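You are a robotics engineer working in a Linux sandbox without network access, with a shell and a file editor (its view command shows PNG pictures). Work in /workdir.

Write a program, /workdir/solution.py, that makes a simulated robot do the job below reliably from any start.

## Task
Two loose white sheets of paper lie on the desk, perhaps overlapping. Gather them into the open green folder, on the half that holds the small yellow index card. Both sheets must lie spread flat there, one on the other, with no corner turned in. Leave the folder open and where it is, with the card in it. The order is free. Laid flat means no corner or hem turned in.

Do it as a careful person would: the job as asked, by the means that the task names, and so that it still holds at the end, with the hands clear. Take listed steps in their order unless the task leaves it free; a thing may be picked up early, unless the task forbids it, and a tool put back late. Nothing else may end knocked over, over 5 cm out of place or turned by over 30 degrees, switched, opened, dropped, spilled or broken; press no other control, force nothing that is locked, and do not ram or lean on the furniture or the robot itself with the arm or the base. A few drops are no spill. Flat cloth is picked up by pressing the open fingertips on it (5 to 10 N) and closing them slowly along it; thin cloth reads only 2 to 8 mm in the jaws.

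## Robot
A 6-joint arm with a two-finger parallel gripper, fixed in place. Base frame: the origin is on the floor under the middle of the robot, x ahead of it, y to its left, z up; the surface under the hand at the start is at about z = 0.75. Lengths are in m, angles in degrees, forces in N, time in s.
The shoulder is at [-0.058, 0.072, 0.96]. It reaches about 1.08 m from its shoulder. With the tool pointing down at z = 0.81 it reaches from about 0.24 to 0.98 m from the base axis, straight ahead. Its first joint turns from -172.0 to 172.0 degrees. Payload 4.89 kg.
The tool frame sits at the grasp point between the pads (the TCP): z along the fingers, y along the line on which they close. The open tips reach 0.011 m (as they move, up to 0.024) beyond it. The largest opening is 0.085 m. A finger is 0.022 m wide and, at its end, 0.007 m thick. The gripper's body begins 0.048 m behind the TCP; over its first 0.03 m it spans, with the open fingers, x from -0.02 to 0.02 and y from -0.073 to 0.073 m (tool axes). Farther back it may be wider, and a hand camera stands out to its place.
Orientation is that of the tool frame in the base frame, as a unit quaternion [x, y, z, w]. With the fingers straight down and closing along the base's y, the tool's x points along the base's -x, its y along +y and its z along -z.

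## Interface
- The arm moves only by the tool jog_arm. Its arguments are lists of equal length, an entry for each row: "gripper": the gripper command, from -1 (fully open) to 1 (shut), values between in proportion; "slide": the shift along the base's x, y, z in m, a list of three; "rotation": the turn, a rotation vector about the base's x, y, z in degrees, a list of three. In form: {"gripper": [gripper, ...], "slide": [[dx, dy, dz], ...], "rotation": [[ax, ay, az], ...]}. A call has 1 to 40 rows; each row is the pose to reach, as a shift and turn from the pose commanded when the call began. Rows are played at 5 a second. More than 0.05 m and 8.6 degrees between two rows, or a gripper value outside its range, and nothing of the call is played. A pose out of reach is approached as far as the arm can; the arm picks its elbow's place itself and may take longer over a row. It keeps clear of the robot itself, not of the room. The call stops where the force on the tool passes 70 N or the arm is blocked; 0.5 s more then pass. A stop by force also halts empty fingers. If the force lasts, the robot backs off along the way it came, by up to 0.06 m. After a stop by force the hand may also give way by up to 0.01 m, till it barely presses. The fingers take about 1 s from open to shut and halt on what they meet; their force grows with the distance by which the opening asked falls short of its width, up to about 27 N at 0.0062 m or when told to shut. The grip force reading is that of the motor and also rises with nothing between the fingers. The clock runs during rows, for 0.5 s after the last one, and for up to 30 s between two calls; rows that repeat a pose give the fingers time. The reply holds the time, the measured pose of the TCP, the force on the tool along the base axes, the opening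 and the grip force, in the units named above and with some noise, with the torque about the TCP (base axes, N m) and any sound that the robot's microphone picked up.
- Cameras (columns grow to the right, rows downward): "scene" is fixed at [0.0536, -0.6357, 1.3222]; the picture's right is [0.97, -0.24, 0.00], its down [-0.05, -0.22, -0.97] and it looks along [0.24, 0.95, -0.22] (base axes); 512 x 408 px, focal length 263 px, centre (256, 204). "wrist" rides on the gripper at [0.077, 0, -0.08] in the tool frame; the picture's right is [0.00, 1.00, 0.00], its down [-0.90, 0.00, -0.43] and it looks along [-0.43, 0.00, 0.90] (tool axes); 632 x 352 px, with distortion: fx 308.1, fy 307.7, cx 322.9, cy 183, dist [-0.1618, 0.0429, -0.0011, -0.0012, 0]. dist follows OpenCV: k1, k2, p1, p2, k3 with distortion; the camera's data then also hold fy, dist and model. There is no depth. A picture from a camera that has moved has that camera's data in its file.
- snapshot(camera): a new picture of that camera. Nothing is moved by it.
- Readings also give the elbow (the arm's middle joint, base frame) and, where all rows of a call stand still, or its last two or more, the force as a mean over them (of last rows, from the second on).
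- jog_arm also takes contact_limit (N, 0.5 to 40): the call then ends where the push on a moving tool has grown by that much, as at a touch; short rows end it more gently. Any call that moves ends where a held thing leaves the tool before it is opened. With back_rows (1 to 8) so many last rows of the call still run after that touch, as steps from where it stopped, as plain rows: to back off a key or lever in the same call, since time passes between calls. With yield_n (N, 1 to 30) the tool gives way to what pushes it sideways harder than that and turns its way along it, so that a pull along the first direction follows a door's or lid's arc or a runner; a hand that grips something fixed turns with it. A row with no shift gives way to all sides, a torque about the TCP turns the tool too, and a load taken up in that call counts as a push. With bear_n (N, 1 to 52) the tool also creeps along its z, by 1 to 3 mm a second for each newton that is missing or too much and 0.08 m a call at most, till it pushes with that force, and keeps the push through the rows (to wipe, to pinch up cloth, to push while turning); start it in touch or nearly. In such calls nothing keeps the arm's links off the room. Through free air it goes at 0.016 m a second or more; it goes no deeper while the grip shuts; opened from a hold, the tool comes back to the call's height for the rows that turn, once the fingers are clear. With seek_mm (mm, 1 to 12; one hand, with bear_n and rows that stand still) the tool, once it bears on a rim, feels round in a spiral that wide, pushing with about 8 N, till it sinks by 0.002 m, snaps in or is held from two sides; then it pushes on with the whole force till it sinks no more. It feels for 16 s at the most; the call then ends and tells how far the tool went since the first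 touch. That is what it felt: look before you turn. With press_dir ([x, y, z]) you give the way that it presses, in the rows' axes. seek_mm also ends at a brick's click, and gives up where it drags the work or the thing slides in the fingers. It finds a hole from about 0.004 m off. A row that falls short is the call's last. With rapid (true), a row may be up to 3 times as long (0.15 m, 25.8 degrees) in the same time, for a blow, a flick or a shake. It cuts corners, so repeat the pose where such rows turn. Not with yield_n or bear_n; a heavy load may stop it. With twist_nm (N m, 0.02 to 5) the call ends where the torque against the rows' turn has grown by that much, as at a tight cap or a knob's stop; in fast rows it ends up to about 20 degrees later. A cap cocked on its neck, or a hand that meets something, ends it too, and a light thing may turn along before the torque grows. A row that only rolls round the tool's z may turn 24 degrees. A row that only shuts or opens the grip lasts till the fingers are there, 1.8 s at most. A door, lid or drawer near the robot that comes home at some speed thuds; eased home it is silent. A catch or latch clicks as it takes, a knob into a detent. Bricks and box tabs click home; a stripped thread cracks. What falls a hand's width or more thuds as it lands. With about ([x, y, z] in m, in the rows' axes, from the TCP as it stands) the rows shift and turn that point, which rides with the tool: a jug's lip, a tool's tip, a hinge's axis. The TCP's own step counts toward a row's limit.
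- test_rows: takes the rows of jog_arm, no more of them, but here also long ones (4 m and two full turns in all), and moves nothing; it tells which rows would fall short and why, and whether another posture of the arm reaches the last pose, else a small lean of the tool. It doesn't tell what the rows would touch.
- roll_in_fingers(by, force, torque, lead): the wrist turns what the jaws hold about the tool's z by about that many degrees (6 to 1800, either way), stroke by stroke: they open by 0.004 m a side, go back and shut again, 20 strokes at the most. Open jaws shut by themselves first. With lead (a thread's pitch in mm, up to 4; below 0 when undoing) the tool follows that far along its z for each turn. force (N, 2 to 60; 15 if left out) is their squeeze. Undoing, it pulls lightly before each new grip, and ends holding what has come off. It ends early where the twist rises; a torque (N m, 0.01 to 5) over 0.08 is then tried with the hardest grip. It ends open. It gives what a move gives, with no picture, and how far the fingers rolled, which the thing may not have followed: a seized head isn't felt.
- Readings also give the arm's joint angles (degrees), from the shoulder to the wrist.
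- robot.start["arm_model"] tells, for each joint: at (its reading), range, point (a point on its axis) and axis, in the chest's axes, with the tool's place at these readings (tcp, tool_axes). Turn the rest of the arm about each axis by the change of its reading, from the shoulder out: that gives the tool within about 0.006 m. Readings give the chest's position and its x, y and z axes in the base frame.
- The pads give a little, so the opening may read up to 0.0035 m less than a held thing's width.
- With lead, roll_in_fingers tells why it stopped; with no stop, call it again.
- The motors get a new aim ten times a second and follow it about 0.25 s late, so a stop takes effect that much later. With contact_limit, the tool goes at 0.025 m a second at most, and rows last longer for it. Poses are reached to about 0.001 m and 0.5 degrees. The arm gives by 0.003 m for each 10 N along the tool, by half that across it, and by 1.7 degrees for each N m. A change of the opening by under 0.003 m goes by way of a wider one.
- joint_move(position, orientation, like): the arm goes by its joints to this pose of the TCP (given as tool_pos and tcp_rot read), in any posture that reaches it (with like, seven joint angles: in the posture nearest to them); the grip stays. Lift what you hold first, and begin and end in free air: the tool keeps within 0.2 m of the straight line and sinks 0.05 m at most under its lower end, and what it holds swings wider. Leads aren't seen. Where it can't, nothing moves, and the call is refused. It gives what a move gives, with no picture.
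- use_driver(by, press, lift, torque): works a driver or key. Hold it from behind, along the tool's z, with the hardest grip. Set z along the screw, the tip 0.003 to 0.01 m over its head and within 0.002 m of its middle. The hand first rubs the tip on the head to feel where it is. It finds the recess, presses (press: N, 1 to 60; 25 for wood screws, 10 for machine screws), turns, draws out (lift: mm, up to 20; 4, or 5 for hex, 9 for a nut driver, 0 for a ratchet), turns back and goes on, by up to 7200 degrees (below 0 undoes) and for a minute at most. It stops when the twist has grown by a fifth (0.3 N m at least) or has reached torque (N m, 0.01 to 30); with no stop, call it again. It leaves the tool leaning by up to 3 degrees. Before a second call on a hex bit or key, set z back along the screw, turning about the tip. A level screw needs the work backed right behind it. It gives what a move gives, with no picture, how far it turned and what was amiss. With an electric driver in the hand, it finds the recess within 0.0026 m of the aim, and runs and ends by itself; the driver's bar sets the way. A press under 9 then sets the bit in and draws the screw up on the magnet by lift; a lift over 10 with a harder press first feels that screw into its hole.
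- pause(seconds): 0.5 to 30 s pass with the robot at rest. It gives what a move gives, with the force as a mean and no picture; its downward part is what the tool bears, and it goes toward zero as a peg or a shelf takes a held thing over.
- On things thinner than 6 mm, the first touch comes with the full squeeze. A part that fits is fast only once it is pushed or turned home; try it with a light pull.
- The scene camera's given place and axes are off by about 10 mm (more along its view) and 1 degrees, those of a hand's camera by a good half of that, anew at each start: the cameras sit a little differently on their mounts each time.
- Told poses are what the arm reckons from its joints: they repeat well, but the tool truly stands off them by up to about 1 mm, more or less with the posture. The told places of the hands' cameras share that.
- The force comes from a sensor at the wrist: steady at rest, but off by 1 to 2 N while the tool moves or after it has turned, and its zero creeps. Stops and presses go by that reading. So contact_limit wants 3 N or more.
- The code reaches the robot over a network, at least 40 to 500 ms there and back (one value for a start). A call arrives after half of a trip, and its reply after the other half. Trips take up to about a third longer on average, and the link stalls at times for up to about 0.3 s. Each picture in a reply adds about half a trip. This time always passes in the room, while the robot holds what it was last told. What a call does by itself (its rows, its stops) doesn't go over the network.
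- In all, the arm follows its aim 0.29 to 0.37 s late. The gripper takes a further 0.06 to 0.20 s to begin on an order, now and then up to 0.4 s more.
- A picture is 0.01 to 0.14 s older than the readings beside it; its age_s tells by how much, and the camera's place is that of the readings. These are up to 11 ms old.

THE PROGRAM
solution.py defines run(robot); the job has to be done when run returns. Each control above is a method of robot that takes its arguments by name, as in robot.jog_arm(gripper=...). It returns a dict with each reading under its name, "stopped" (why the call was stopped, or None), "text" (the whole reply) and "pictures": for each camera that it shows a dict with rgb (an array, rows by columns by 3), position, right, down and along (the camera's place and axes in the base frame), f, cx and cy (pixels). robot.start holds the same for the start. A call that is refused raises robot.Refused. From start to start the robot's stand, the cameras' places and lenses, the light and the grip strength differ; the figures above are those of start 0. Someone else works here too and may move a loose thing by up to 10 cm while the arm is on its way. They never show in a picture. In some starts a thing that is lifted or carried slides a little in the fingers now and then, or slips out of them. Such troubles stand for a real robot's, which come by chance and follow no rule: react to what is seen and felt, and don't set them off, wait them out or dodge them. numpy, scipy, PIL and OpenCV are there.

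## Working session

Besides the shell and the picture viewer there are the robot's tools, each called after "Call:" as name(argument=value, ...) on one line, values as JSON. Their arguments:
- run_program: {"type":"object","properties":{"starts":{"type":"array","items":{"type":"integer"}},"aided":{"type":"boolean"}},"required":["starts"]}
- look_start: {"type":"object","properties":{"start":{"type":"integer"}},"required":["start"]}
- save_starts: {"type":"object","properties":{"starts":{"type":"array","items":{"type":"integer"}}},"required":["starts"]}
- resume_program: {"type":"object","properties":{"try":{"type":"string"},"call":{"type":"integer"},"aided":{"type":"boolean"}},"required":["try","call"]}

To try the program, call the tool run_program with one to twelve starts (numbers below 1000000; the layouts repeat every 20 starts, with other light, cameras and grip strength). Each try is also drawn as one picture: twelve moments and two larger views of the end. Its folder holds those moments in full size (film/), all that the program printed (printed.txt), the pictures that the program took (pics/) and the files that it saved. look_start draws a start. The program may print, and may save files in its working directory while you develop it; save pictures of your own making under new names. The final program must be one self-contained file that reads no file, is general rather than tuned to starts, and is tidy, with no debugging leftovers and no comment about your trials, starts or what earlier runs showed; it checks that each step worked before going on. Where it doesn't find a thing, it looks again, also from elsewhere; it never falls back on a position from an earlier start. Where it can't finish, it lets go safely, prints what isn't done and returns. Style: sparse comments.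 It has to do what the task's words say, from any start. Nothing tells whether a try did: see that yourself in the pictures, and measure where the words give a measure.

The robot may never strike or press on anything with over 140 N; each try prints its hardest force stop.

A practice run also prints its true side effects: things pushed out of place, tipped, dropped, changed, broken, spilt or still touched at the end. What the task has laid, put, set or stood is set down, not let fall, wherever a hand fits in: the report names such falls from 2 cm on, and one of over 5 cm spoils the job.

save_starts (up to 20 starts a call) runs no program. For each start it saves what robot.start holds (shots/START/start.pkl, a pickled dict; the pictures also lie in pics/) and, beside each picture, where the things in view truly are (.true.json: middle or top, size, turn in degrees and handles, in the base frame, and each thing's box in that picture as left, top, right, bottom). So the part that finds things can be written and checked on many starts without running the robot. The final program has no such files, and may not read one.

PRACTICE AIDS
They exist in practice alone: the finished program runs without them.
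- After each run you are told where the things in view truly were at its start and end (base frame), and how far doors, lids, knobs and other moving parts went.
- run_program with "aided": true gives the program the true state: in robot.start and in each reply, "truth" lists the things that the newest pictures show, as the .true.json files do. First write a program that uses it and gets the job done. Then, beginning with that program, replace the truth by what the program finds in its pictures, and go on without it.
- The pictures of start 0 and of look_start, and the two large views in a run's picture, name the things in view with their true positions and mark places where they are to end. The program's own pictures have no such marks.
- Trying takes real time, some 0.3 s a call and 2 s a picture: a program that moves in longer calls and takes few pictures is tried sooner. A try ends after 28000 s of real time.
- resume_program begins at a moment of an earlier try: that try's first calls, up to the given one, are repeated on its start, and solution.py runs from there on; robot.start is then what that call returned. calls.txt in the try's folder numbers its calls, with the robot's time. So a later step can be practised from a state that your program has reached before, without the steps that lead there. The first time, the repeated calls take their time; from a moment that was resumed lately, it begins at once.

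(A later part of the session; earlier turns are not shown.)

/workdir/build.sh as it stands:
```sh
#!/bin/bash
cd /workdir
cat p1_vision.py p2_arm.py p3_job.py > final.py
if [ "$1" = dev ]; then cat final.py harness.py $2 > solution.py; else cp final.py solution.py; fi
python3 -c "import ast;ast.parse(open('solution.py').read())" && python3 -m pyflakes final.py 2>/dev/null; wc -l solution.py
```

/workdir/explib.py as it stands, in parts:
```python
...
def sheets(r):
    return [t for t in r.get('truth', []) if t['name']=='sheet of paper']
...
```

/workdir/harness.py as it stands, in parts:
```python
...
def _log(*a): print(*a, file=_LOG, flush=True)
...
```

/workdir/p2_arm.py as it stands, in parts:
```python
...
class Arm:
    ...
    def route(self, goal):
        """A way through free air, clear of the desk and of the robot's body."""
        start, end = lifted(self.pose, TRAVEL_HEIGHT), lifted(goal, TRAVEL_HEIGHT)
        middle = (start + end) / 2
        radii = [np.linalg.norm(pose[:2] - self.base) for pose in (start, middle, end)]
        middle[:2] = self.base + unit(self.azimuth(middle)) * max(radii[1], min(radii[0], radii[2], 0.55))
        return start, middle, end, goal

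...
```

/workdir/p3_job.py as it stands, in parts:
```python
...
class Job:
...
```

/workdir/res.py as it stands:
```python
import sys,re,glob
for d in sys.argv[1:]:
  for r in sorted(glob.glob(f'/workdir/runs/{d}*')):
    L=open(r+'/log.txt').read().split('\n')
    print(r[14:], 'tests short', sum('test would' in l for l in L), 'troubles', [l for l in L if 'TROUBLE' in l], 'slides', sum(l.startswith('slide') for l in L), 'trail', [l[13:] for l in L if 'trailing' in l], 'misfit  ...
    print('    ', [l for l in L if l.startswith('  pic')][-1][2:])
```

```bash
cd /workdir && python3 res.py 030 && cat > f_belief.py <<'EOF'

# fault: beliefs are shifted at various moments, as if the thing had been moved
_n = {'slide': 0, 'lay': 0, 'insp': 0}
_slide, _lay, _insp = Job.slide, Job.lay, Job.inspect_folder
def _s(self, moving, route):
    _n['slide'] += 1
    if _n['slide'] == 1:
        _log('FAULT sheet'); d = np.array([-0.05, -0.04, 0])
        self.sheets[moving[0]] = self.sheets[moving[0]] + d; route = [route[0] + d, route[1] + d] + route[2:]
    return _slide(self, moving, route)
def _l(self):
    _n['lay'] += 1
    if _n['lay'] == 1: _log('FAULT folder in carry'); self.folder = self.folder + [-0.03, -0.05, 0]
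    return _lay(self)
def _i(self):
    _n['insp'] += 1
    if _n['insp'] == 2: _log('FAULT folder'); self.folder = self.folder + [0.08, 0.05, 10]
    return _insp(self)
Job.slide, Job.lay, Job.inspect_folder = _s, _l, _i
EOF
./build.sh dev f_belief.py
```

```text
030_start22 tests short 0 troubles [] slides 4 trail ['None', '[ 1.000e-04 -1.000e-03 -4.104e-01]'] misfit max 8e-05 j6max 163
     pic 34 #205  S(0.3715 0.6787 -19.7) top 0.755 op 1.00 S(0.3715 0.6773 -20.2) top 0.754 op 1.00 fold [0.372, 0.679] -19.0 card [0.372, 0.679] -45.0
1094 solution.py
```

Call:
run_program(starts=[30], aided=true)

```text
start 30: the program ran to its end; ended at 450 s after 219 calls; force stops 0; side effects: none; picture: runs/031_start30/film.png
truly, at the start (base frame, m): sheet of paper middle [0.668, 0.506, 0.751], its own corners [[0.49, 0.469, 0.75], [0.644, 0.325, 0.75], [0.846, 0.543, 0.752], [0.693, 0.686, 0.751]], 100% lying open; open folder top [0.407, 0.714, 0.751], turned -19.0 degrees; sheet of paper middle [0.814, 0.359, 0.751], its own corners [[0.636, 0.32, 0.75], [0.791, 0.178, 0.75], [0.992, 0.397, 0.751], [0.837, 0.539, 0.752]], 100% lying open; right monitor power key middle [0.86, 0.059, 0.866], slid to -0.0 (shut 0.0, open 0.002); right monitor brighter key middle [0.879, 0.076, 0.867], slid to -0.0 (shut 0.0, open 0.002)
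truly, at the end (base frame, m): sheet of paper middle [0.407, 0.714, 0.752], its own corners [[0.259, 0.608, 0.751], [0.457, 0.539, 0.751], [0.556, 0.819, 0.752], [0.358, 0.888, 0.751]], 100% lying open; open folder top [0.407, 0.714, 0.751], turned -19.0 degrees; sheet of paper middle [0.407, 0.714, 0.753], its own corners [[0.258, 0.609, 0.752], [0.456, 0.539, 0.752], [0.555, 0.819, 0.752], [0.357, 0.889, 0.752]], 100% lying open; folder cover middle [0.177, 0.793, 0.751], turned to 180.0 degrees (shut 0.0, open 180.0); green folder middle [0.403, 0.715, 0.753], turned -19.0 degrees; left monitor screen middle [0.552, 0.983, 1.003], turned to 0.0 degrees (shut 0.0, open 12.0)
truly, parts that move: right monitor power key slides from 0 (shut) to 2 (open) mm: -0 at the start, -0 to -0 on the way, -0 at the end; right monitor brighter key slides from 0 (shut) to 2 (open) mm: -0 at the start, -0 to -0 on the way, -0 at the end; folder cover turns from 0 (shut) to 180 (open) degrees: 180 at the start, 180 to 180 on the way, 180 at the end; left monitor screen turns from 0 (shut) to 12 (open) degrees: 0 at the start, 0 to 0 on the way, 0 at the end; left monitor dimmer key slides from 0 (shut) to 2 (open) mm: -0 at the start, -0 to -0 on the way, -0 at the end; left monitor brighter key slides from 0 (shut) to 2 (open) mm: -0 at the start, -0 to -0 on the way, -0 at the end; left monitor power key slides from 0 (shut) to 2 (open) mm: -0 at the start, -0 to -0 on the way, -0 at the end; menu key slides from 0 (shut) to 3 (open) mm: -0 at the start, -0 to -0 on the way, -0 at the end
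Setback: a sheet has moved.
Setback: the folder has moved.
Both sheets lie in the folder.
```

```bash
cd /workdir && ./build.sh && cp solution.py solution.v2 && awk 'length>120' solution.py; grep -c harness solution.py; md5sum solution.py
```

```text
1015 solution.py
0
2f8b6a94d87ec0c7b23eecc34239487d  solution.py
```

Call:
run_program(starts=[206,207,208,209,210,211,212,213,214,215,216,217], aided=false)

```text
start 206: the program ran to its end; ended at 293 s after 134 calls; force stops 0; side effects: none; picture: runs/032_start206/film.png
truly, at the start (base frame, m): sheet of paper middle [0.704, 0.47, 0.751], its own corners [[0.526, 0.433, 0.75], [0.679, 0.29, 0.75], [0.882, 0.507, 0.752], [0.728, 0.65, 0.751]], 100% lying open; open folder top [0.443, 0.678, 0.751], turned -19.0 degrees; sheet of paper middle [0.849, 0.323, 0.751], its own corners [[0.672, 0.285, 0.75], [0.826, 0.143, 0.75], [1.027, 0.362, 0.751], [0.872, 0.504, 0.752]], 100% lying open; index card middle [0.443, 0.678, 0.752], turned -45.0 degrees; green folder middle [0.438, 0.68, 0.753], turned -19.0 degrees
truly, at the end (base frame, m): sheet of paper middle [0.441, 0.679, 0.752], its own corners [[0.292, 0.574, 0.751], [0.49, 0.504, 0.751], [0.589, 0.784, 0.752], [0.391, 0.854, 0.751]], 100% lying open; open folder top [0.443, 0.678, 0.751], turned -19.0 degrees; sheet of paper middle [0.441, 0.679, 0.753], its own corners [[0.293, 0.574, 0.752], [0.491, 0.504, 0.752], [0.589, 0.784, 0.752], [0.391, 0.854, 0.752]], 100% lying open; folder cover middle [0.212, 0.758, 0.751], turned to 180.0 degrees (shut 0.0, open 180.0); green folder middle [0.438, 0.68, 0.753], turned -19.0 degrees; left monitor screen middle [0.588, 0.947, 1.003], turned to 0.0 degrees (shut 0.0,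 open 12.0)
truly, parts that move: folder cover turns from 0 (shut) to 180 (open) degrees: 180 at the start, 180 to 180 on the way, 180 at the end; left monitor screen turns from 0 (shut) to 12 (open) degrees: 0 at the start, 0 to 0 on the way, 0 at the end; left monitor dimmer key slides from 0 (shut) to 2 (open) mm: -0 at the start, -0 to -0 on the way, -0 at the end; left monitor brighter key slides from 0 (shut) to 2 (open) mm: -0 at the start, -0 to -0 on the way, -0 at the end; left monitor power key slides from 0 (shut) to 2 (open) mm: -0 at the start, -0 to -0 on the way, -0 at the end; menu key slides from 0 (shut) to 3 (open) mm: -0 at the start, -0 to -0 on the way, -0 at the end; right ctrl key slides from 0 (shut) to 3 (open) mm: -0 at the start, -0 to -0 on the way, -0 at the end; sym key slides from 0 (shut) to 3 (open) mm: -0 at the start, -0 to -0 on the way, -0 at the end
Both sheets lie in the folder.

start 207: the program ran to its end; ended at 317 s after 135 calls; force stops 0; side effects: none; picture: runs/032_start207/film.png
truly, at the start (base frame, m): sheet of paper middle [0.668, 0.506, 0.751], its own corners [[0.49, 0.469, 0.75], [0.644, 0.326, 0.75], [0.846, 0.543, 0.752], [0.693, 0.686, 0.751]], 100% lying open; open folder top [0.407, 0.714, 0.751], turned -19.0 degrees; sheet of paper middle [0.814, 0.359, 0.751], its own corners [[0.636, 0.32, 0.75], [0.791, 0.178, 0.75], [0.991, 0.397, 0.751], [0.837, 0.539, 0.752]], 100% lying open
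truly, at the end (base frame, m): sheet of paper middle [0.406, 0.715, 0.752], its own corners [[0.258, 0.609, 0.751], [0.456, 0.541, 0.751], [0.553, 0.821, 0.752], [0.355, 0.89, 0.751]], 100% lying open; open folder top [0.407, 0.714, 0.751], turned -19.0 degrees; sheet of paper middle [0.406, 0.714, 0.753], its own corners [[0.258, 0.609, 0.752], [0.456, 0.539, 0.752], [0.555, 0.819, 0.752], [0.357, 0.889, 0.752]], 100% lying open; folder cover middle [0.176, 0.793, 0.751], turned to 180.0 degrees (shut 0.0, open 180.0); green folder middle [0.403, 0.715, 0.753], turned -19.0 degrees; left monitor screen middle [0.552, 0.983, 1.003], turned to 0.0 degrees (shut 0.0, open 12.0)
truly, parts that move: folder cover turns from 0 (shut) to 180 (open) degrees: 180 at the start, 180 to 180 on the way, 180 at the end; left monitor screen turns from 0 (shut) to 12 (open) degrees: 0 at the start, 0 to 0 on the way, 0 at the end; left monitor dimmer key slides from 0 (shut) to 2 (open) mm: -0 at the start, -0 to -0 on the way, -0 at the end; left monitor brighter key slides from 0 (shut) to 2 (open) mm: -0 at the start, -0 to -0 on the way, -0 at the end; left monitor power key slides from 0 (shut) to 2 (open) mm: -0 at the start, -0 to -0 on the way, -0 at the end; menu key slides from 0 (shut) to 3 (open) mm: -0 at the start, -0 to -0 on the way, -0 at the end; right ctrl key slides from 0 (shut) to 3 (open) mm: -0 at the start, -0 to -0 on the way, -0 at the end; sym key slides from 0 (shut) to 3 (open) mm: -0 at the start, -0 to -0 on the way, -0 at the end
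Both sheets lie in the folder.

start 208: the program ran to its end; ended at 310 s after 137 calls; force stops 0; side effects: none; picture: runs/032_start208/film.png
truly, at the start (base frame, m): sheet of paper middle [0.633, 0.47, 0.751], its own corners [[0.455, 0.433, 0.75], [0.608, 0.29, 0.75], [0.811, 0.508, 0.752], [0.657, 0.651, 0.751]], 100% lying open; open folder top [0.372, 0.679, 0.751], turned -19.0 degrees; sheet of paper middle [0.778, 0.323, 0.751], its own corners [[0.601, 0.285, 0.75], [0.756, 0.143, 0.75], [0.956, 0.362, 0.751], [0.801, 0.504, 0.752]], 100% lying open; index card middle [0.372, 0.679, 0.752], turned -45.0 degrees; green folder middle [0.367, 0.68, 0.753], turned -19.0 degrees
truly, at the end (base frame, m): sheet of paper middle [0.372, 0.68, 0.752], its own corners [[0.225, 0.574, 0.751], [0.423, 0.506, 0.751], [0.52, 0.786, 0.753], [0.321, 0.855, 0.751]], 100% lying open; open folder top [0.372, 0.679, 0.751], turned -19.0 degrees; sheet of paper middle [0.373, 0.68, 0.753], its own corners [[0.225, 0.574, 0.752], [0.423, 0.505, 0.752], [0.521, 0.785, 0.753], [0.323, 0.855, 0.752]], 100% lying open; green folder middle [0.367, 0.68, 0.753], turned -19.0 degrees; folder cover middle [0.141, 0.758, 0.751], turned to 180.0 degrees (shut 0.0, open 180.0); left monitor screen middle [0.517, 0.948, 1.003], turned to 0.0 degrees (shut 0.0, open 12.0)
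truly, parts that move: folder cover turns from 0 (shut) to 180 (open) degrees: 180 at the start, 180 to 180 on the way, 180 at the end; left monitor screen turns from 0 (shut) to 12 (open) degrees: 0 at the start, 0 to 0 on the way, 0 at the end; left monitor dimmer key slides from 0 (shut) to 2 (open) mm: -0 at the start, -0 to -0 on the way, -0 at the end; left monitor brighter key slides from 0 (shut) to 2 (open) mm: -0 at the start, -0 to -0 on the way, -0 at the end; left monitor power key slides from 0 (shut) to 2 (open) mm: -0 at the start, -0 to -0 on the way, -0 at the end; left mouse right button slides from 0 (shut) to 1 (open) mm: -0 at the start, -0 to -0 on the way, -0 at the end; menu key slides from 0 (shut) to 3 (open) mm: -0 at the start, -0 to -0 on the way, -0 at the end; right ctrl key slides from 0 (shut) to 3 (open) mm: -0 at the start, -0 to -0 on the way, -0 at the end
Both sheets lie in the folder.

start 209: the program ran to its end; ended at 290 s after 135 calls; force stops 0; side effects: none; picture: runs/032_start209/film.png
truly, at the start (base frame, m): sheet of paper middle [0.704, 0.47, 0.751], its own corners [[0.526, 0.433, 0.75], [0.679, 0.29, 0.75], [0.882, 0.507, 0.752], [0.728, 0.65, 0.751]], 100% lying open; open folder top [0.443, 0.678, 0.751], turned -19.0 degrees; sheet of paper middle [0.849, 0.323, 0.751], its own corners [[0.672, 0.285, 0.75], [0.826, 0.143, 0.75], [1.027, 0.362, 0.751], [0.872, 0.504, 0.752]], 100% lying open
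truly, at the end (base frame, m): sheet of paper middle [0.444, 0.68, 0.752], its own corners [[0.297, 0.573, 0.751], [0.496, 0.506, 0.751], [0.59, 0.788, 0.753], [0.391, 0.854, 0.751]], 100% lying open; open folder top [0.443, 0.678, 0.751], turned -19.0 degrees; sheet of paper middle [0.445, 0.679, 0.753], its own corners [[0.297, 0.574, 0.752], [0.495, 0.505, 0.752], [0.593, 0.785, 0.753], [0.395, 0.854, 0.752]], 100% lying open; green folder middle [0.438, 0.68, 0.753], turned -19.0 degrees; folder cover middle [0.212, 0.758, 0.751], turned to 180.0 degrees (shut 0.0, open 180.0); left monitor screen middle [0.588, 0.947, 1.003], turned to 0.0 degrees (shut 0.0, open 12.0)
truly, parts that move: folder cover turns from 0 (shut) to 180 (open) degrees: 180 at the start, 180 to 180 on the way, 180 at the end; left monitor screen turns from 0 (shut) to 12 (open) degrees: 0 at the start, 0 to 0 on the way, 0 at the end; left monitor dimmer key slides from 0 (shut) to 2 (open) mm: -0 at the start, -0 to -0 on the way, -0 at the end; left monitor brighter key slides from 0 (shut) to 2 (open) mm: -0 at the start, -0 to -0 on the way, -0 at the end; left monitor power key slides from 0 (shut) to 2 (open) mm: -0 at the start, -0 to -0 on the way, -0 at the end; menu key slides from 0 (shut) to 3 (open) mm: -0 at the start, -0 to -0 on the way, -0 at the end; right ctrl key slides from 0 (shut) to 3 (open) mm: -0 at the start, -0 to -0 on the way, -0 at the end; sym key slides from 0 (shut) to 3 (open) mm: -0 at the start, -0 to -0 on the way, -0 at the end
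Both sheets lie in the folder.

start 210: the program ran to its end; ended at 285 s after 134 calls; force stops 0; side effects: none; picture: runs/032_start210/film.png
truly, at the start (base frame, m): sheet of paper middle [0.668, 0.506, 0.751], its own corners [[0.49, 0.469, 0.75], [0.644, 0.325, 0.75], [0.846, 0.543, 0.752], [0.693, 0.686, 0.751]], 100% lying open; open folder top [0.407, 0.714, 0.751], turned -19.0 degrees; sheet of paper middle [0.814, 0.359, 0.751], its own corners [[0.636, 0.32, 0.75], [0.791, 0.178, 0.75], [0.992, 0.397, 0.751], [0.837, 0.539, 0.752]], 100% lying open
truly, at the end (base frame, m): sheet of paper middle [0.407, 0.715, 0.752], its own corners [[0.259, 0.61, 0.751], [0.457, 0.54, 0.751], [0.556, 0.82, 0.752], [0.358, 0.89, 0.751]], 100% lying open; open folder top [0.407, 0.714, 0.751], turned -19.0 degrees; sheet of paper middle [0.408, 0.715, 0.753], its own corners [[0.26, 0.61, 0.752], [0.458, 0.54, 0.752], [0.557, 0.82, 0.753], [0.359, 0.89, 0.752]], 100% lying open; folder cover middle [0.177, 0.793, 0.751], turned to 180.0 degrees (shut 0.0, open 180.0); green folder middle [0.403, 0.715, 0.753], turned -19.0 degrees; left monitor screen middle [0.552, 0.983, 1.003], turned to 0.0 degrees (shut 0.0, open 12.0)
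truly, parts that move: folder cover turns from 0 (shut) to 180 (open) degrees: 180 at the start, 180 to 180 on the way, 180 at the end; left monitor screen turns from 0 (shut) to 12 (open) degrees: 0 at the start, 0 to 0 on the way, 0 at the end; left monitor dimmer key slides from 0 (shut) to 2 (open) mm: -0 at the start, -0 to -0 on the way, -0 at the end; left monitor brighter key slides from 0 (shut) to 2 (open) mm: -0 at the start, -0 to -0 on the way, -0 at the end; left monitor power key slides from 0 (shut) to 2 (open) mm: -0 at the start, -0 to -0 on the way, -0 at the end; menu key slides from 0 (shut) to 3 (open) mm: -0 at the start, -0 to -0 on the way, -0 at the end; right ctrl key slides from 0 (shut) to 3 (open) mm: -0 at the start, -0 to -0 on the way, -0 at the end; sym key slides from 0 (shut) to 3 (open) mm: -0 at the start, -0 to -0 on the way, -0 at the end
Both sheets lie in the folder.

start 211: the program ran to its end; ended at 287 s after 137 calls; force stops 0; side effects: none; picture: runs/032_start211/film.png
truly, at the start (base frame, m): sheet of paper middle [0.633, 0.47, 0.751], its own corners [[0.455, 0.433, 0.75], [0.608, 0.29, 0.75], [0.811, 0.507, 0.752], [0.657, 0.65, 0.751]], 100% lying open; open folder top [0.372, 0.678, 0.751], turned -19.0 degrees; sheet of paper middle [0.779, 0.323, 0.751], its own corners [[0.601, 0.285, 0.75], [0.756, 0.143, 0.75], [0.956, 0.362, 0.751], [0.801, 0.504, 0.752]], 100% lying open
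truly, at the end (base frame, m): sheet of paper middle [0.375, 0.677, 0.752], its own corners [[0.226, 0.572, 0.751], [0.424, 0.502, 0.751], [0.523, 0.782, 0.753], [0.326, 0.852, 0.751]], 100% lying open; open folder top [0.372, 0.678, 0.751], turned -19.0 degrees; sheet of paper middle [0.373, 0.679, 0.753], its own corners [[0.224, 0.574, 0.752], [0.422, 0.503, 0.752], [0.522, 0.783, 0.753], [0.324, 0.854, 0.752]], 100% lying open; folder cover middle [0.141, 0.758, 0.751], turned to 180.0 degrees (shut 0.0, open 180.0); green folder middle [0.368, 0.68, 0.753], turned -19.0 degrees; left monitor screen middle [0.517, 0.947, 1.003], turned to 0.0 degrees (shut 0.0, open 12.0)
truly, parts that move: right monitor power key slides from 0 (shut) to 2 (open) mm: -0 at the start, -0 to -0 on the way, -0 at the end; folder cover turns from 0 (shut) to 180 (open) degrees: 180 at the start, 180 to 180 on the way, 180 at the end; left monitor screen turns from 0 (shut) to 12 (open) degrees: 0 at the start, 0 to 0 on the way, 0 at the end; left monitor dimmer key slides from 0 (shut) to 2 (open) mm: -0 at the start, -0 to -0 on the way, -0 at the end; left monitor brighter key slides from 0 (shut) to 2 (open) mm: -0 at the start, -0 to -0 on the way, -0 at the end; left monitor power key slides from 0 (shut) to 2 (open) mm: -0 at the start, -0 to -0 on the way, -0 at the end; menu key slides from 0 (shut) to 3 (open) mm: -0 at the start, -0 to -0 on the way, -0 at the end; right ctrl key slides from 0 (shut) to 3 (open) mm: -0 at the start, -0 to -0 on the way, -0 at the end
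Both sheets lie in the folder.

start 212: the program ran to its end; ended at 280 s after 137 calls; force stops 0; side effects: none; picture: runs/032_start212/film.png
truly, at the start (base frame, m): sheet of paper middle [0.703, 0.471, 0.751], its own corners [[0.525, 0.433, 0.75], [0.679, 0.29, 0.75], [0.881, 0.508, 0.752], [0.728, 0.651, 0.751]], 100% lying open; open folder top [0.442, 0.679, 0.751], turned -19.0 degrees; sheet of paper middle [0.849, 0.323, 0.751], its own corners [[0.671, 0.285, 0.75], [0.826, 0.143, 0.75], [1.027, 0.362, 0.751], [0.872, 0.504, 0.752]], 100% lying open
truly, at the end (base frame, m): sheet of paper middle [0.443, 0.68, 0.752], its own corners [[0.295, 0.574, 0.751], [0.494, 0.506, 0.751], [0.59, 0.786, 0.752], [0.392, 0.855, 0.751]], 100% lying open; open folder top [0.442, 0.679, 0.751], turned -19.0 degrees; sheet of paper middle [0.442, 0.679, 0.753], its own corners [[0.293, 0.574, 0.752], [0.491, 0.504, 0.752], [0.59, 0.784, 0.753], [0.392, 0.854, 0.752]], 100% lying open; folder cover middle [0.212, 0.758, 0.751], turned to 180.0 degrees (shut 0.0, open 180.0); green folder middle [0.438, 0.68, 0.753], turned -19.0 degrees; left monitor screen middle [0.587, 0.948, 1.003], turned to 0.0 degrees (shut 0.0, open 12.0)
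truly, parts that move: folder cover turns from 0 (shut) to 180 (open) degrees: 180 at the start, 180 to 180 on the way, 180 at the end; left monitor screen turns from 0 (shut) to 12 (open) degrees: 0 at the start, 0 to 0 on the way, 0 at the end; left monitor dimmer key slides from 0 (shut) to 2 (open) mm: -0 at the start, -0 to -0 on the way, -0 at the end; left monitor brighter key slides from 0 (shut) to 2 (open) mm: -0 at the start, -0 to -0 on the way, -0 at the end; left monitor power key slides from 0 (shut) to 2 (open) mm: -0 at the start, -0 to -0 on the way, -0 at the end; menu key slides from 0 (shut) to 3 (open) mm: -0 at the start, -0 to -0 on the way, -0 at the end; right ctrl key slides from 0 (shut) to 3 (open) mm: -0 at the start, -0 to -0 on the way, -0 at the end; sym key slides from 0 (shut) to 3 (open) mm: -0 at the start, -0 to -0 on the way, -0 at the end
Both sheets lie in the folder.

start 213: the program ran to its end; ended at 324 s after 134 calls; force stops 0; side effects: none; picture: runs/032_start213/film.png
truly, at the start (base frame, m): sheet of paper middle [0.668, 0.506, 0.751], its own corners [[0.49, 0.469, 0.75], [0.644, 0.326, 0.75], [0.846, 0.543, 0.752], [0.693, 0.686, 0.751]], 100% lying open; open folder top [0.407, 0.714, 0.751], turned -19.0 degrees; sheet of paper middle [0.814, 0.359, 0.751], its own corners [[0.636, 0.32, 0.75], [0.791, 0.178, 0.75], [0.991, 0.397, 0.751], [0.837, 0.539, 0.752]], 100% lying open; right monitor power key middle [0.86, 0.059, 0.866], slid to -0.0 (shut 0.0, open 0.002); right monitor brighter key middle [0.879, 0.076, 0.867], slid to -0.0 (shut 0.0, open 0.002); right monitor dimmer key middle [0.896, 0.091, 0.868], slid to -0.0 (shut 0.0, open 0.002); right monitor screen middle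 [1.038, 0.193, 1.002], turned to 1.6 degrees (shut 0.0, open 12.0)
truly, at the end (base frame, m): sheet of paper middle [0.406, 0.716, 0.752], its own corners [[0.259, 0.61, 0.751], [0.457, 0.541, 0.751], [0.554, 0.822, 0.752], [0.356, 0.89, 0.751]], 100% lying open; open folder top [0.407, 0.714, 0.751], turned -19.0 degrees; sheet of paper middle [0.408, 0.717, 0.753], its own corners [[0.26, 0.611, 0.752], [0.459, 0.542, 0.752], [0.556, 0.823, 0.753], [0.357, 0.892, 0.752]], 100% lying open; green folder middle [0.403, 0.715, 0.753], turned -19.0 degrees; folder cover middle [0.176, 0.793, 0.751], turned to 180.0 degrees (shut 0.0, open 180.0); left monitor screen middle [0.552, 0.983, 1.003], turned to 0.0 degrees (shut 0.0, open 12.0)
truly, parts that move: right monitor power key slides from 0 (shut) to 2 (open) mm: -0 at the start, -0 to -0 on the way, -0 at the end; right monitor brighter key slides from 0 (shut) to 2 (open) mm: -0 at the start, -0 to -0 on the way, -0 at the end; right monitor dimmer key slides from 0 (shut) to 2 (open) mm: -0 at the start, -0 to -0 on the way, -0 at the end; right monitor screen turns from 0 (shut) to 12 (open) degrees: 1.6 at the start, 1.6 to 1.6 on the way, 1.6 at the end; folder cover turns from 0 (shut) to 180 (open) degrees: 180 at the start, 180 to 180 on the way, 180 at the end; left monitor screen turns from 0 (shut) to 12 (open) degrees: 0 at the start, 0 to 0 on the way, 0 at the end; left monitor dimmer key slides from 0 (shut) to 2 (open) mm: -0 at the start, -0 to -0 on the way, -0 at the end; left monitor brighter key slides from 0 (shut) to 2 (open) mm: -0 at the start, -0 to -0 on the way, -0 at the end
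Both sheets lie in the folder.

start 214: the program ran to its end; ended at 274 s after 134 calls; force stops 0; side effects: none; picture: runs/032_start214/film.png
truly, at the start (base frame, m): sheet of paper middle [0.633, 0.47, 0.751], its own corners [[0.455, 0.433, 0.75], [0.608, 0.29, 0.75], [0.811, 0.507, 0.752], [0.657, 0.65, 0.751]], 100% lying open; open folder top [0.372, 0.678, 0.751], turned -19.0 degrees; sheet of paper middle [0.779, 0.323, 0.751], its own corners [[0.601, 0.285, 0.75], [0.756, 0.143, 0.75], [0.956, 0.362, 0.751], [0.801, 0.504, 0.752]], 100% lying open; right monitor power key middle [0.824, 0.023, 0.866], slid to -0.0 (shut 0.0, open 0.002); right monitor brighter key middle [0.844, 0.041, 0.867], slid to -0.0 (shut 0.0, open 0.002); right monitor dimmer key middle [0.86, 0.055, 0.868], slid to -0.0 (shut 0.0, open 0.002)
truly, at the end (base frame, m): sheet of paper middle [0.373, 0.68, 0.752], its own corners [[0.227, 0.572, 0.751], [0.426, 0.507, 0.751], [0.519, 0.789, 0.753], [0.32, 0.854, 0.751]], 100% lying open; open folder top [0.372, 0.678, 0.751], turned -19.0 degrees; sheet of paper middle [0.374, 0.679, 0.753], its own corners [[0.226, 0.575, 0.752], [0.423, 0.504, 0.752], [0.523, 0.784, 0.753], [0.325, 0.854, 0.752]], 100% lying open; green folder middle [0.368, 0.68, 0.753], turned -19.0 degrees; folder cover middle [0.141, 0.758, 0.751], turned to 180.0 degrees (shut 0.0, open 180.0); left monitor screen middle [0.517, 0.947, 1.003], turned to 0.0 degrees (shut 0.0, open 12.0)
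truly, parts that move: right monitor power key slides from 0 (shut) to 2 (open) mm: -0 at the start, -0 to -0 on the way, -0 at the end; right monitor brighter key slides from 0 (shut) to 2 (open) mm: -0 at the start, -0 to -0 on the way, -0 at the end; right monitor dimmer key slides from 0 (shut) to 2 (open) mm: -0 at the start, -0 to -0 on the way, -0 at the end; folder cover turns from 0 (shut) to 180 (open) degrees: 180 at the start, 180 to 180 on the way, 180 at the end; left monitor screen turns from 0 (shut) to 12 (open) degrees: 0 at the start, 0 to 0 on the way, 0 at the end; left monitor dimmer key slides from 0 (shut) to 2 (open) mm: -0 at the start, -0 to -0 on the way, -0 at the end; left monitor brighter key slides from 0 (shut) to 2 (open) mm: -0 at the start, -0 to -0 on the way, -0 at the end; left monitor power key slides from 0 (shut) to 2 (open) mm: -0 at the start, -0 to -0 on the way, -0 at the end
Both sheets lie in the folder.

start 215: the program ran to its end; ended at 278 s after 134 calls; force stops 0; side effects: none; picture: runs/032_start215/film.png
truly, at the start (base frame, m): sheet of paper middle [0.668, 0.506, 0.751], its own corners [[0.49, 0.469, 0.75], [0.644, 0.326, 0.75], [0.846, 0.543, 0.752], [0.693, 0.686, 0.751]], 100% lying open; open folder top [0.407, 0.714, 0.751], turned -19.0 degrees; sheet of paper middle [0.814, 0.359, 0.751], its own corners [[0.636, 0.32, 0.75], [0.791, 0.178, 0.75], [0.991, 0.397, 0.751], [0.837, 0.539, 0.752]], 100% lying open; right monitor power key middle [0.86, 0.059, 0.866], slid to -0.0 (shut 0.0, open 0.002); right monitor brighter key middle [0.879, 0.076, 0.867], slid to -0.0 (shut 0.0, open 0.002); right monitor screen middle [1.038, 0.193, 1.002], turned to 1.6 degrees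 (shut 0.0, open 12.0); right monitor tilt joint middle [1.057, 0.171, 1.012], turned to 0.0 degrees (shut -5.0, open 22.0); right mouse cord middle [1.014, 0.146, 0.763]
truly, at the end (base frame, m): sheet of paper middle [0.406, 0.714, 0.752], its own corners [[0.256, 0.61, 0.751], [0.453, 0.538, 0.751], [0.555, 0.817, 0.752], [0.358, 0.889, 0.751]], 100% lying open; open folder top [0.407, 0.714, 0.751], turned -19.0 degrees; sheet of paper middle [0.407, 0.714, 0.753], its own corners [[0.257, 0.61, 0.752], [0.454, 0.539, 0.752], [0.556, 0.818, 0.752], [0.359, 0.889, 0.752]], 100% lying open; green folder middle [0.403, 0.715, 0.753], turned -19.0 degrees; folder cover middle [0.176, 0.793, 0.751], turned to 180.0 degrees (shut 0.0, open 180.0); left monitor screen middle [0.552, 0.983, 1.003], turned to 0.0 degrees (shut 0.0, open 12.0)
truly, parts that move: right monitor power key slides from 0 (shut) to 2 (open) mm: -0 at the start, -0 to -0 on the way, -0 at the end; right monitor brighter key slides from 0 (shut) to 2 (open) mm: -0 at the start, -0 to -0 on the way, -0 at the end; right monitor screen turns from 0 (shut) to 12 (open) degrees: 1.6 at the start, 1.6 to 1.6 on the way, 1.6 at the end; right monitor tilt joint turns from -5 (shut) to 22 (open) degrees: 0 at the start, 0 to 0 on the way, 0 at the end; folder cover turns from 0 (shut) to 180 (open) degrees: 180 at the start, 180 to 180 on the way, 180 at the end; left monitor screen turns from 0 (shut) to 12 (open) degrees: 0 at the start, 0 to 0 on the way, 0 at the end; left monitor brighter key slides from 0 (shut) to 2 (open) mm: -0 at the start, -0 to -0 on the way, -0 at the end; left monitor power key slides from 0 (shut) to 2 (open) mm: -0 at the start, -0 to -0 on the way, -0 at the end
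Both sheets lie in the folder.

start 216: the program ran to its end; ended at 351 s after 138 calls; force stops 0; side effects: none; picture: runs/032_start216/film.png
truly, at the start (base frame, m): sheet of paper middle [0.633, 0.47, 0.751], its own corners [[0.455, 0.433, 0.75], [0.608, 0.29, 0.75], [0.811, 0.507, 0.752], [0.657, 0.65, 0.751]], 100% lying open; open folder top [0.372, 0.678, 0.751], turned -19.0 degrees; sheet of paper middle [0.779, 0.323, 0.751], its own corners [[0.601, 0.285, 0.75], [0.756, 0.143, 0.75], [0.956, 0.362, 0.751], [0.801, 0.504, 0.752]], 100% lying open
truly, at the end (base frame, m): sheet of paper middle [0.373, 0.68, 0.752], its own corners [[0.225, 0.575, 0.751], [0.423, 0.506, 0.751], [0.521, 0.786, 0.753], [0.323, 0.855, 0.751]], 100% lying open; open folder top [0.372, 0.678, 0.751], turned -19.0 degrees; sheet of paper middle [0.372, 0.68, 0.753], its own corners [[0.224, 0.574, 0.752], [0.422, 0.505, 0.752], [0.52, 0.785, 0.753], [0.322, 0.854, 0.752]], 100% lying open; folder cover middle [0.141, 0.758, 0.751], turned to 180.0 degrees (shut 0.0, open 180.0); green folder middle [0.368, 0.68, 0.753], turned -19.0 degrees; left monitor screen middle [0.517, 0.947, 1.003], turned to 0.0 degrees (shut 0.0, open 12.0)
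truly, parts that move: folder cover turns from 0 (shut) to 180 (open) degrees: 180 at the start, 180 to 180 on the way, 180 at the end; left monitor screen turns from 0 (shut) to 12 (open) degrees: 0 at the start, 0 to 0 on the way, 0 at the end; left monitor dimmer key slides from 0 (shut) to 2 (open) mm: -0 at the start, -0 to -0 on the way, -0 at the end; left monitor brighter key slides from 0 (shut) to 2 (open) mm: -0 at the start, -0 to -0 on the way, -0 at the end; left monitor power key slides from 0 (shut) to 2 (open) mm: -0 at the start, -0 to -0 on the way, -0 at the end; left mouse right button slides from 0 (shut) to 1 (open) mm: -0 at the start, -0 to -0 on the way, -0 at the end; menu key slides from 0 (shut) to 3 (open) mm: -0 at the start, -0 to -0 on the way, -0 at the end; right ctrl key slides from 0 (shut) to 3 (open) mm: -0 at the start, -0 to -0 on the way, -0 at the end
Both sheets lie in the folder.

start 217: the program ran to its end; ended at 321 s after 137 calls; force stops 0; side effects: none; picture: runs/032_start217/film.png
truly, at the start (base frame, m): sheet of paper middle [0.668, 0.506, 0.751], its own corners [[0.49, 0.469, 0.75], [0.644, 0.325, 0.75], [0.846, 0.543, 0.752], [0.693, 0.686, 0.751]], 100% lying open; open folder top [0.407, 0.714, 0.751], turned -19.0 degrees; sheet of paper middle [0.814, 0.359, 0.751], its own corners [[0.636, 0.32, 0.75], [0.791, 0.178, 0.75], [0.992, 0.397, 0.751], [0.837, 0.539, 0.752]], 100% lying open; index card middle [0.407, 0.714, 0.752], turned -45.0 degrees; green folder middle [0.403, 0.715, 0.753], turned -19.0 degrees
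truly, at the end (base frame, m): sheet of paper middle [0.407, 0.713, 0.752], its own corners [[0.257, 0.609, 0.751], [0.454, 0.537, 0.751], [0.556, 0.816, 0.752], [0.359, 0.888, 0.751]], 100% lying open; open folder top [0.407, 0.714, 0.751], turned -19.0 degrees; sheet of paper middle [0.408, 0.712, 0.753], its own corners [[0.258, 0.609, 0.752], [0.455, 0.537, 0.752], [0.558, 0.815, 0.752], [0.361, 0.888, 0.752]], 100% lying open; folder cover middle [0.177, 0.793, 0.751], turned to 180.0 degrees (shut 0.0, open 180.0); green folder middle [0.403, 0.715, 0.753], turned -19.0 degrees; left monitor screen middle [0.552, 0.983, 1.003], turned to 0.0 degrees (shut 0.0, open 12.0)
truly, parts that move: folder cover turns from 0 (shut) to 180 (open) degrees: 180 at the start, 180 to 180 on the way, 180 at the end; left monitor screen turns from 0 (shut) to 12 (open) degrees: 0 at the start, 0 to 0 on the way, 0 at the end; left monitor dimmer key slides from 0 (shut) to 2 (open) mm: -0 at the start, -0 to -0 on the way, -0 at the end; left monitor brighter key slides from 0 (shut) to 2 (open) mm: -0 at the start, -0 to -0 on the way, -0 at the end; left monitor power key slides from 0 (shut) to 2 (open) mm: -0 at the start, -0 to -0 on the way, -0 at the end; menu key slides from 0 (shut) to 3 (open) mm: -0 at the start, -0 to -0 on the way, -0 at the end; right ctrl key slides from 0 (shut) to 3 (open) mm: -0 at the start, -0 to -0 on the way, -0 at the end; sym key slides from 0 (shut) to 3 (open) mm: -0 at the start, -0 to -0 on the way, -0 at the end
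Both sheets lie in the folder.
```

```bash
cd /workdir && python3 - <<'EOF'
import cv2,numpy as np,glob
ims=[]
for s in range(206,218):
    i=cv2.imread(sorted(glob.glob(f'runs/032_start{s}/pics/*_wrist.png'))[-1])[:260,110:560].copy()
    cv2.putText(i,str(s),(4,250),0,.6,(0,255,255),2); ims.append(cv2.resize(i,None,fx=.75,fy=.75,interpolation=cv2.INTER_AREA))
cv2.imwrite('pics/a.png',np.vstack([np.hstack(ims[i:i+4]) for i in (0,4,8)]))
EOF
md5sum solution.py runs/032_start217/solution.py; grep -nE "open\(|pickle|truth" solution.py
```

```text
2f8b6a94d87ec0c7b23eecc34239487d  solution.py
2f8b6a94d87ec0c7b23eecc34239487d  runs/032_start217/solution.py
```

View /workdir/pics/a.png

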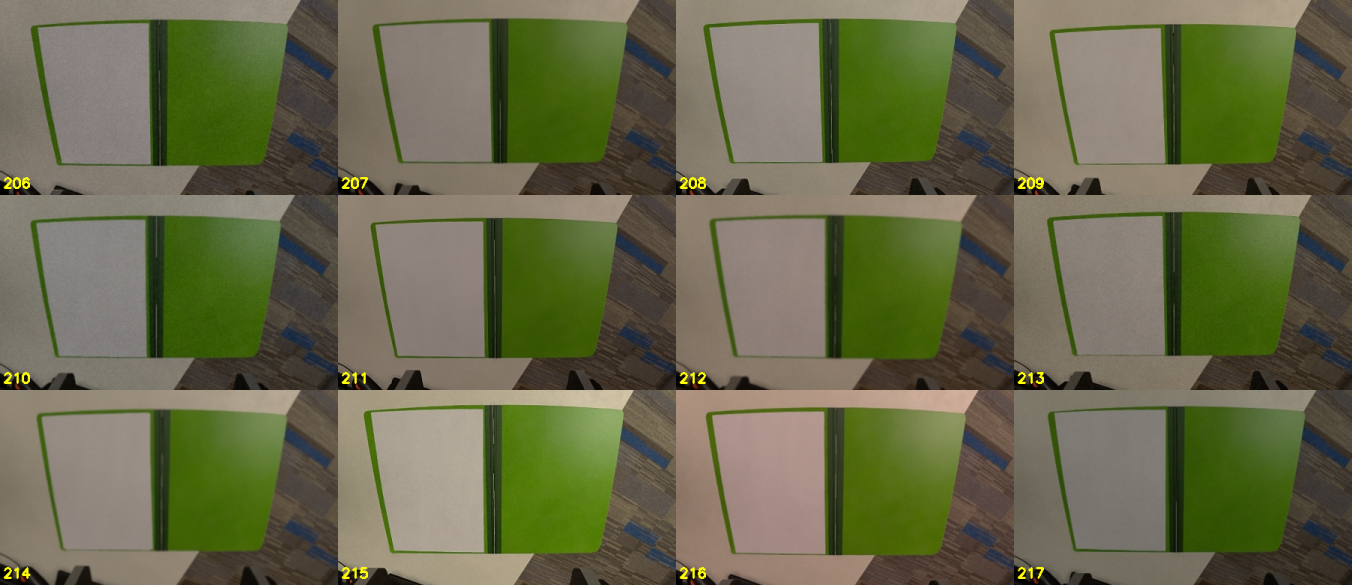

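```bash
cd /workdir && md5sum solution.py solution.v2 && python3 -m py_compile solution.py && echo compiled && wc -l solution.py && grep -nE "truth|open\(|pickle|imwrite|np\.load|np\.save" solution.py; echo "grep done"
```

```text
2f8b6a94d87ec0c7b23eecc34239487d  solution.py
2f8b6a94d87ec0c7b23eecc34239487d  solution.v2
compiled
1015 solution.py
grep done
```

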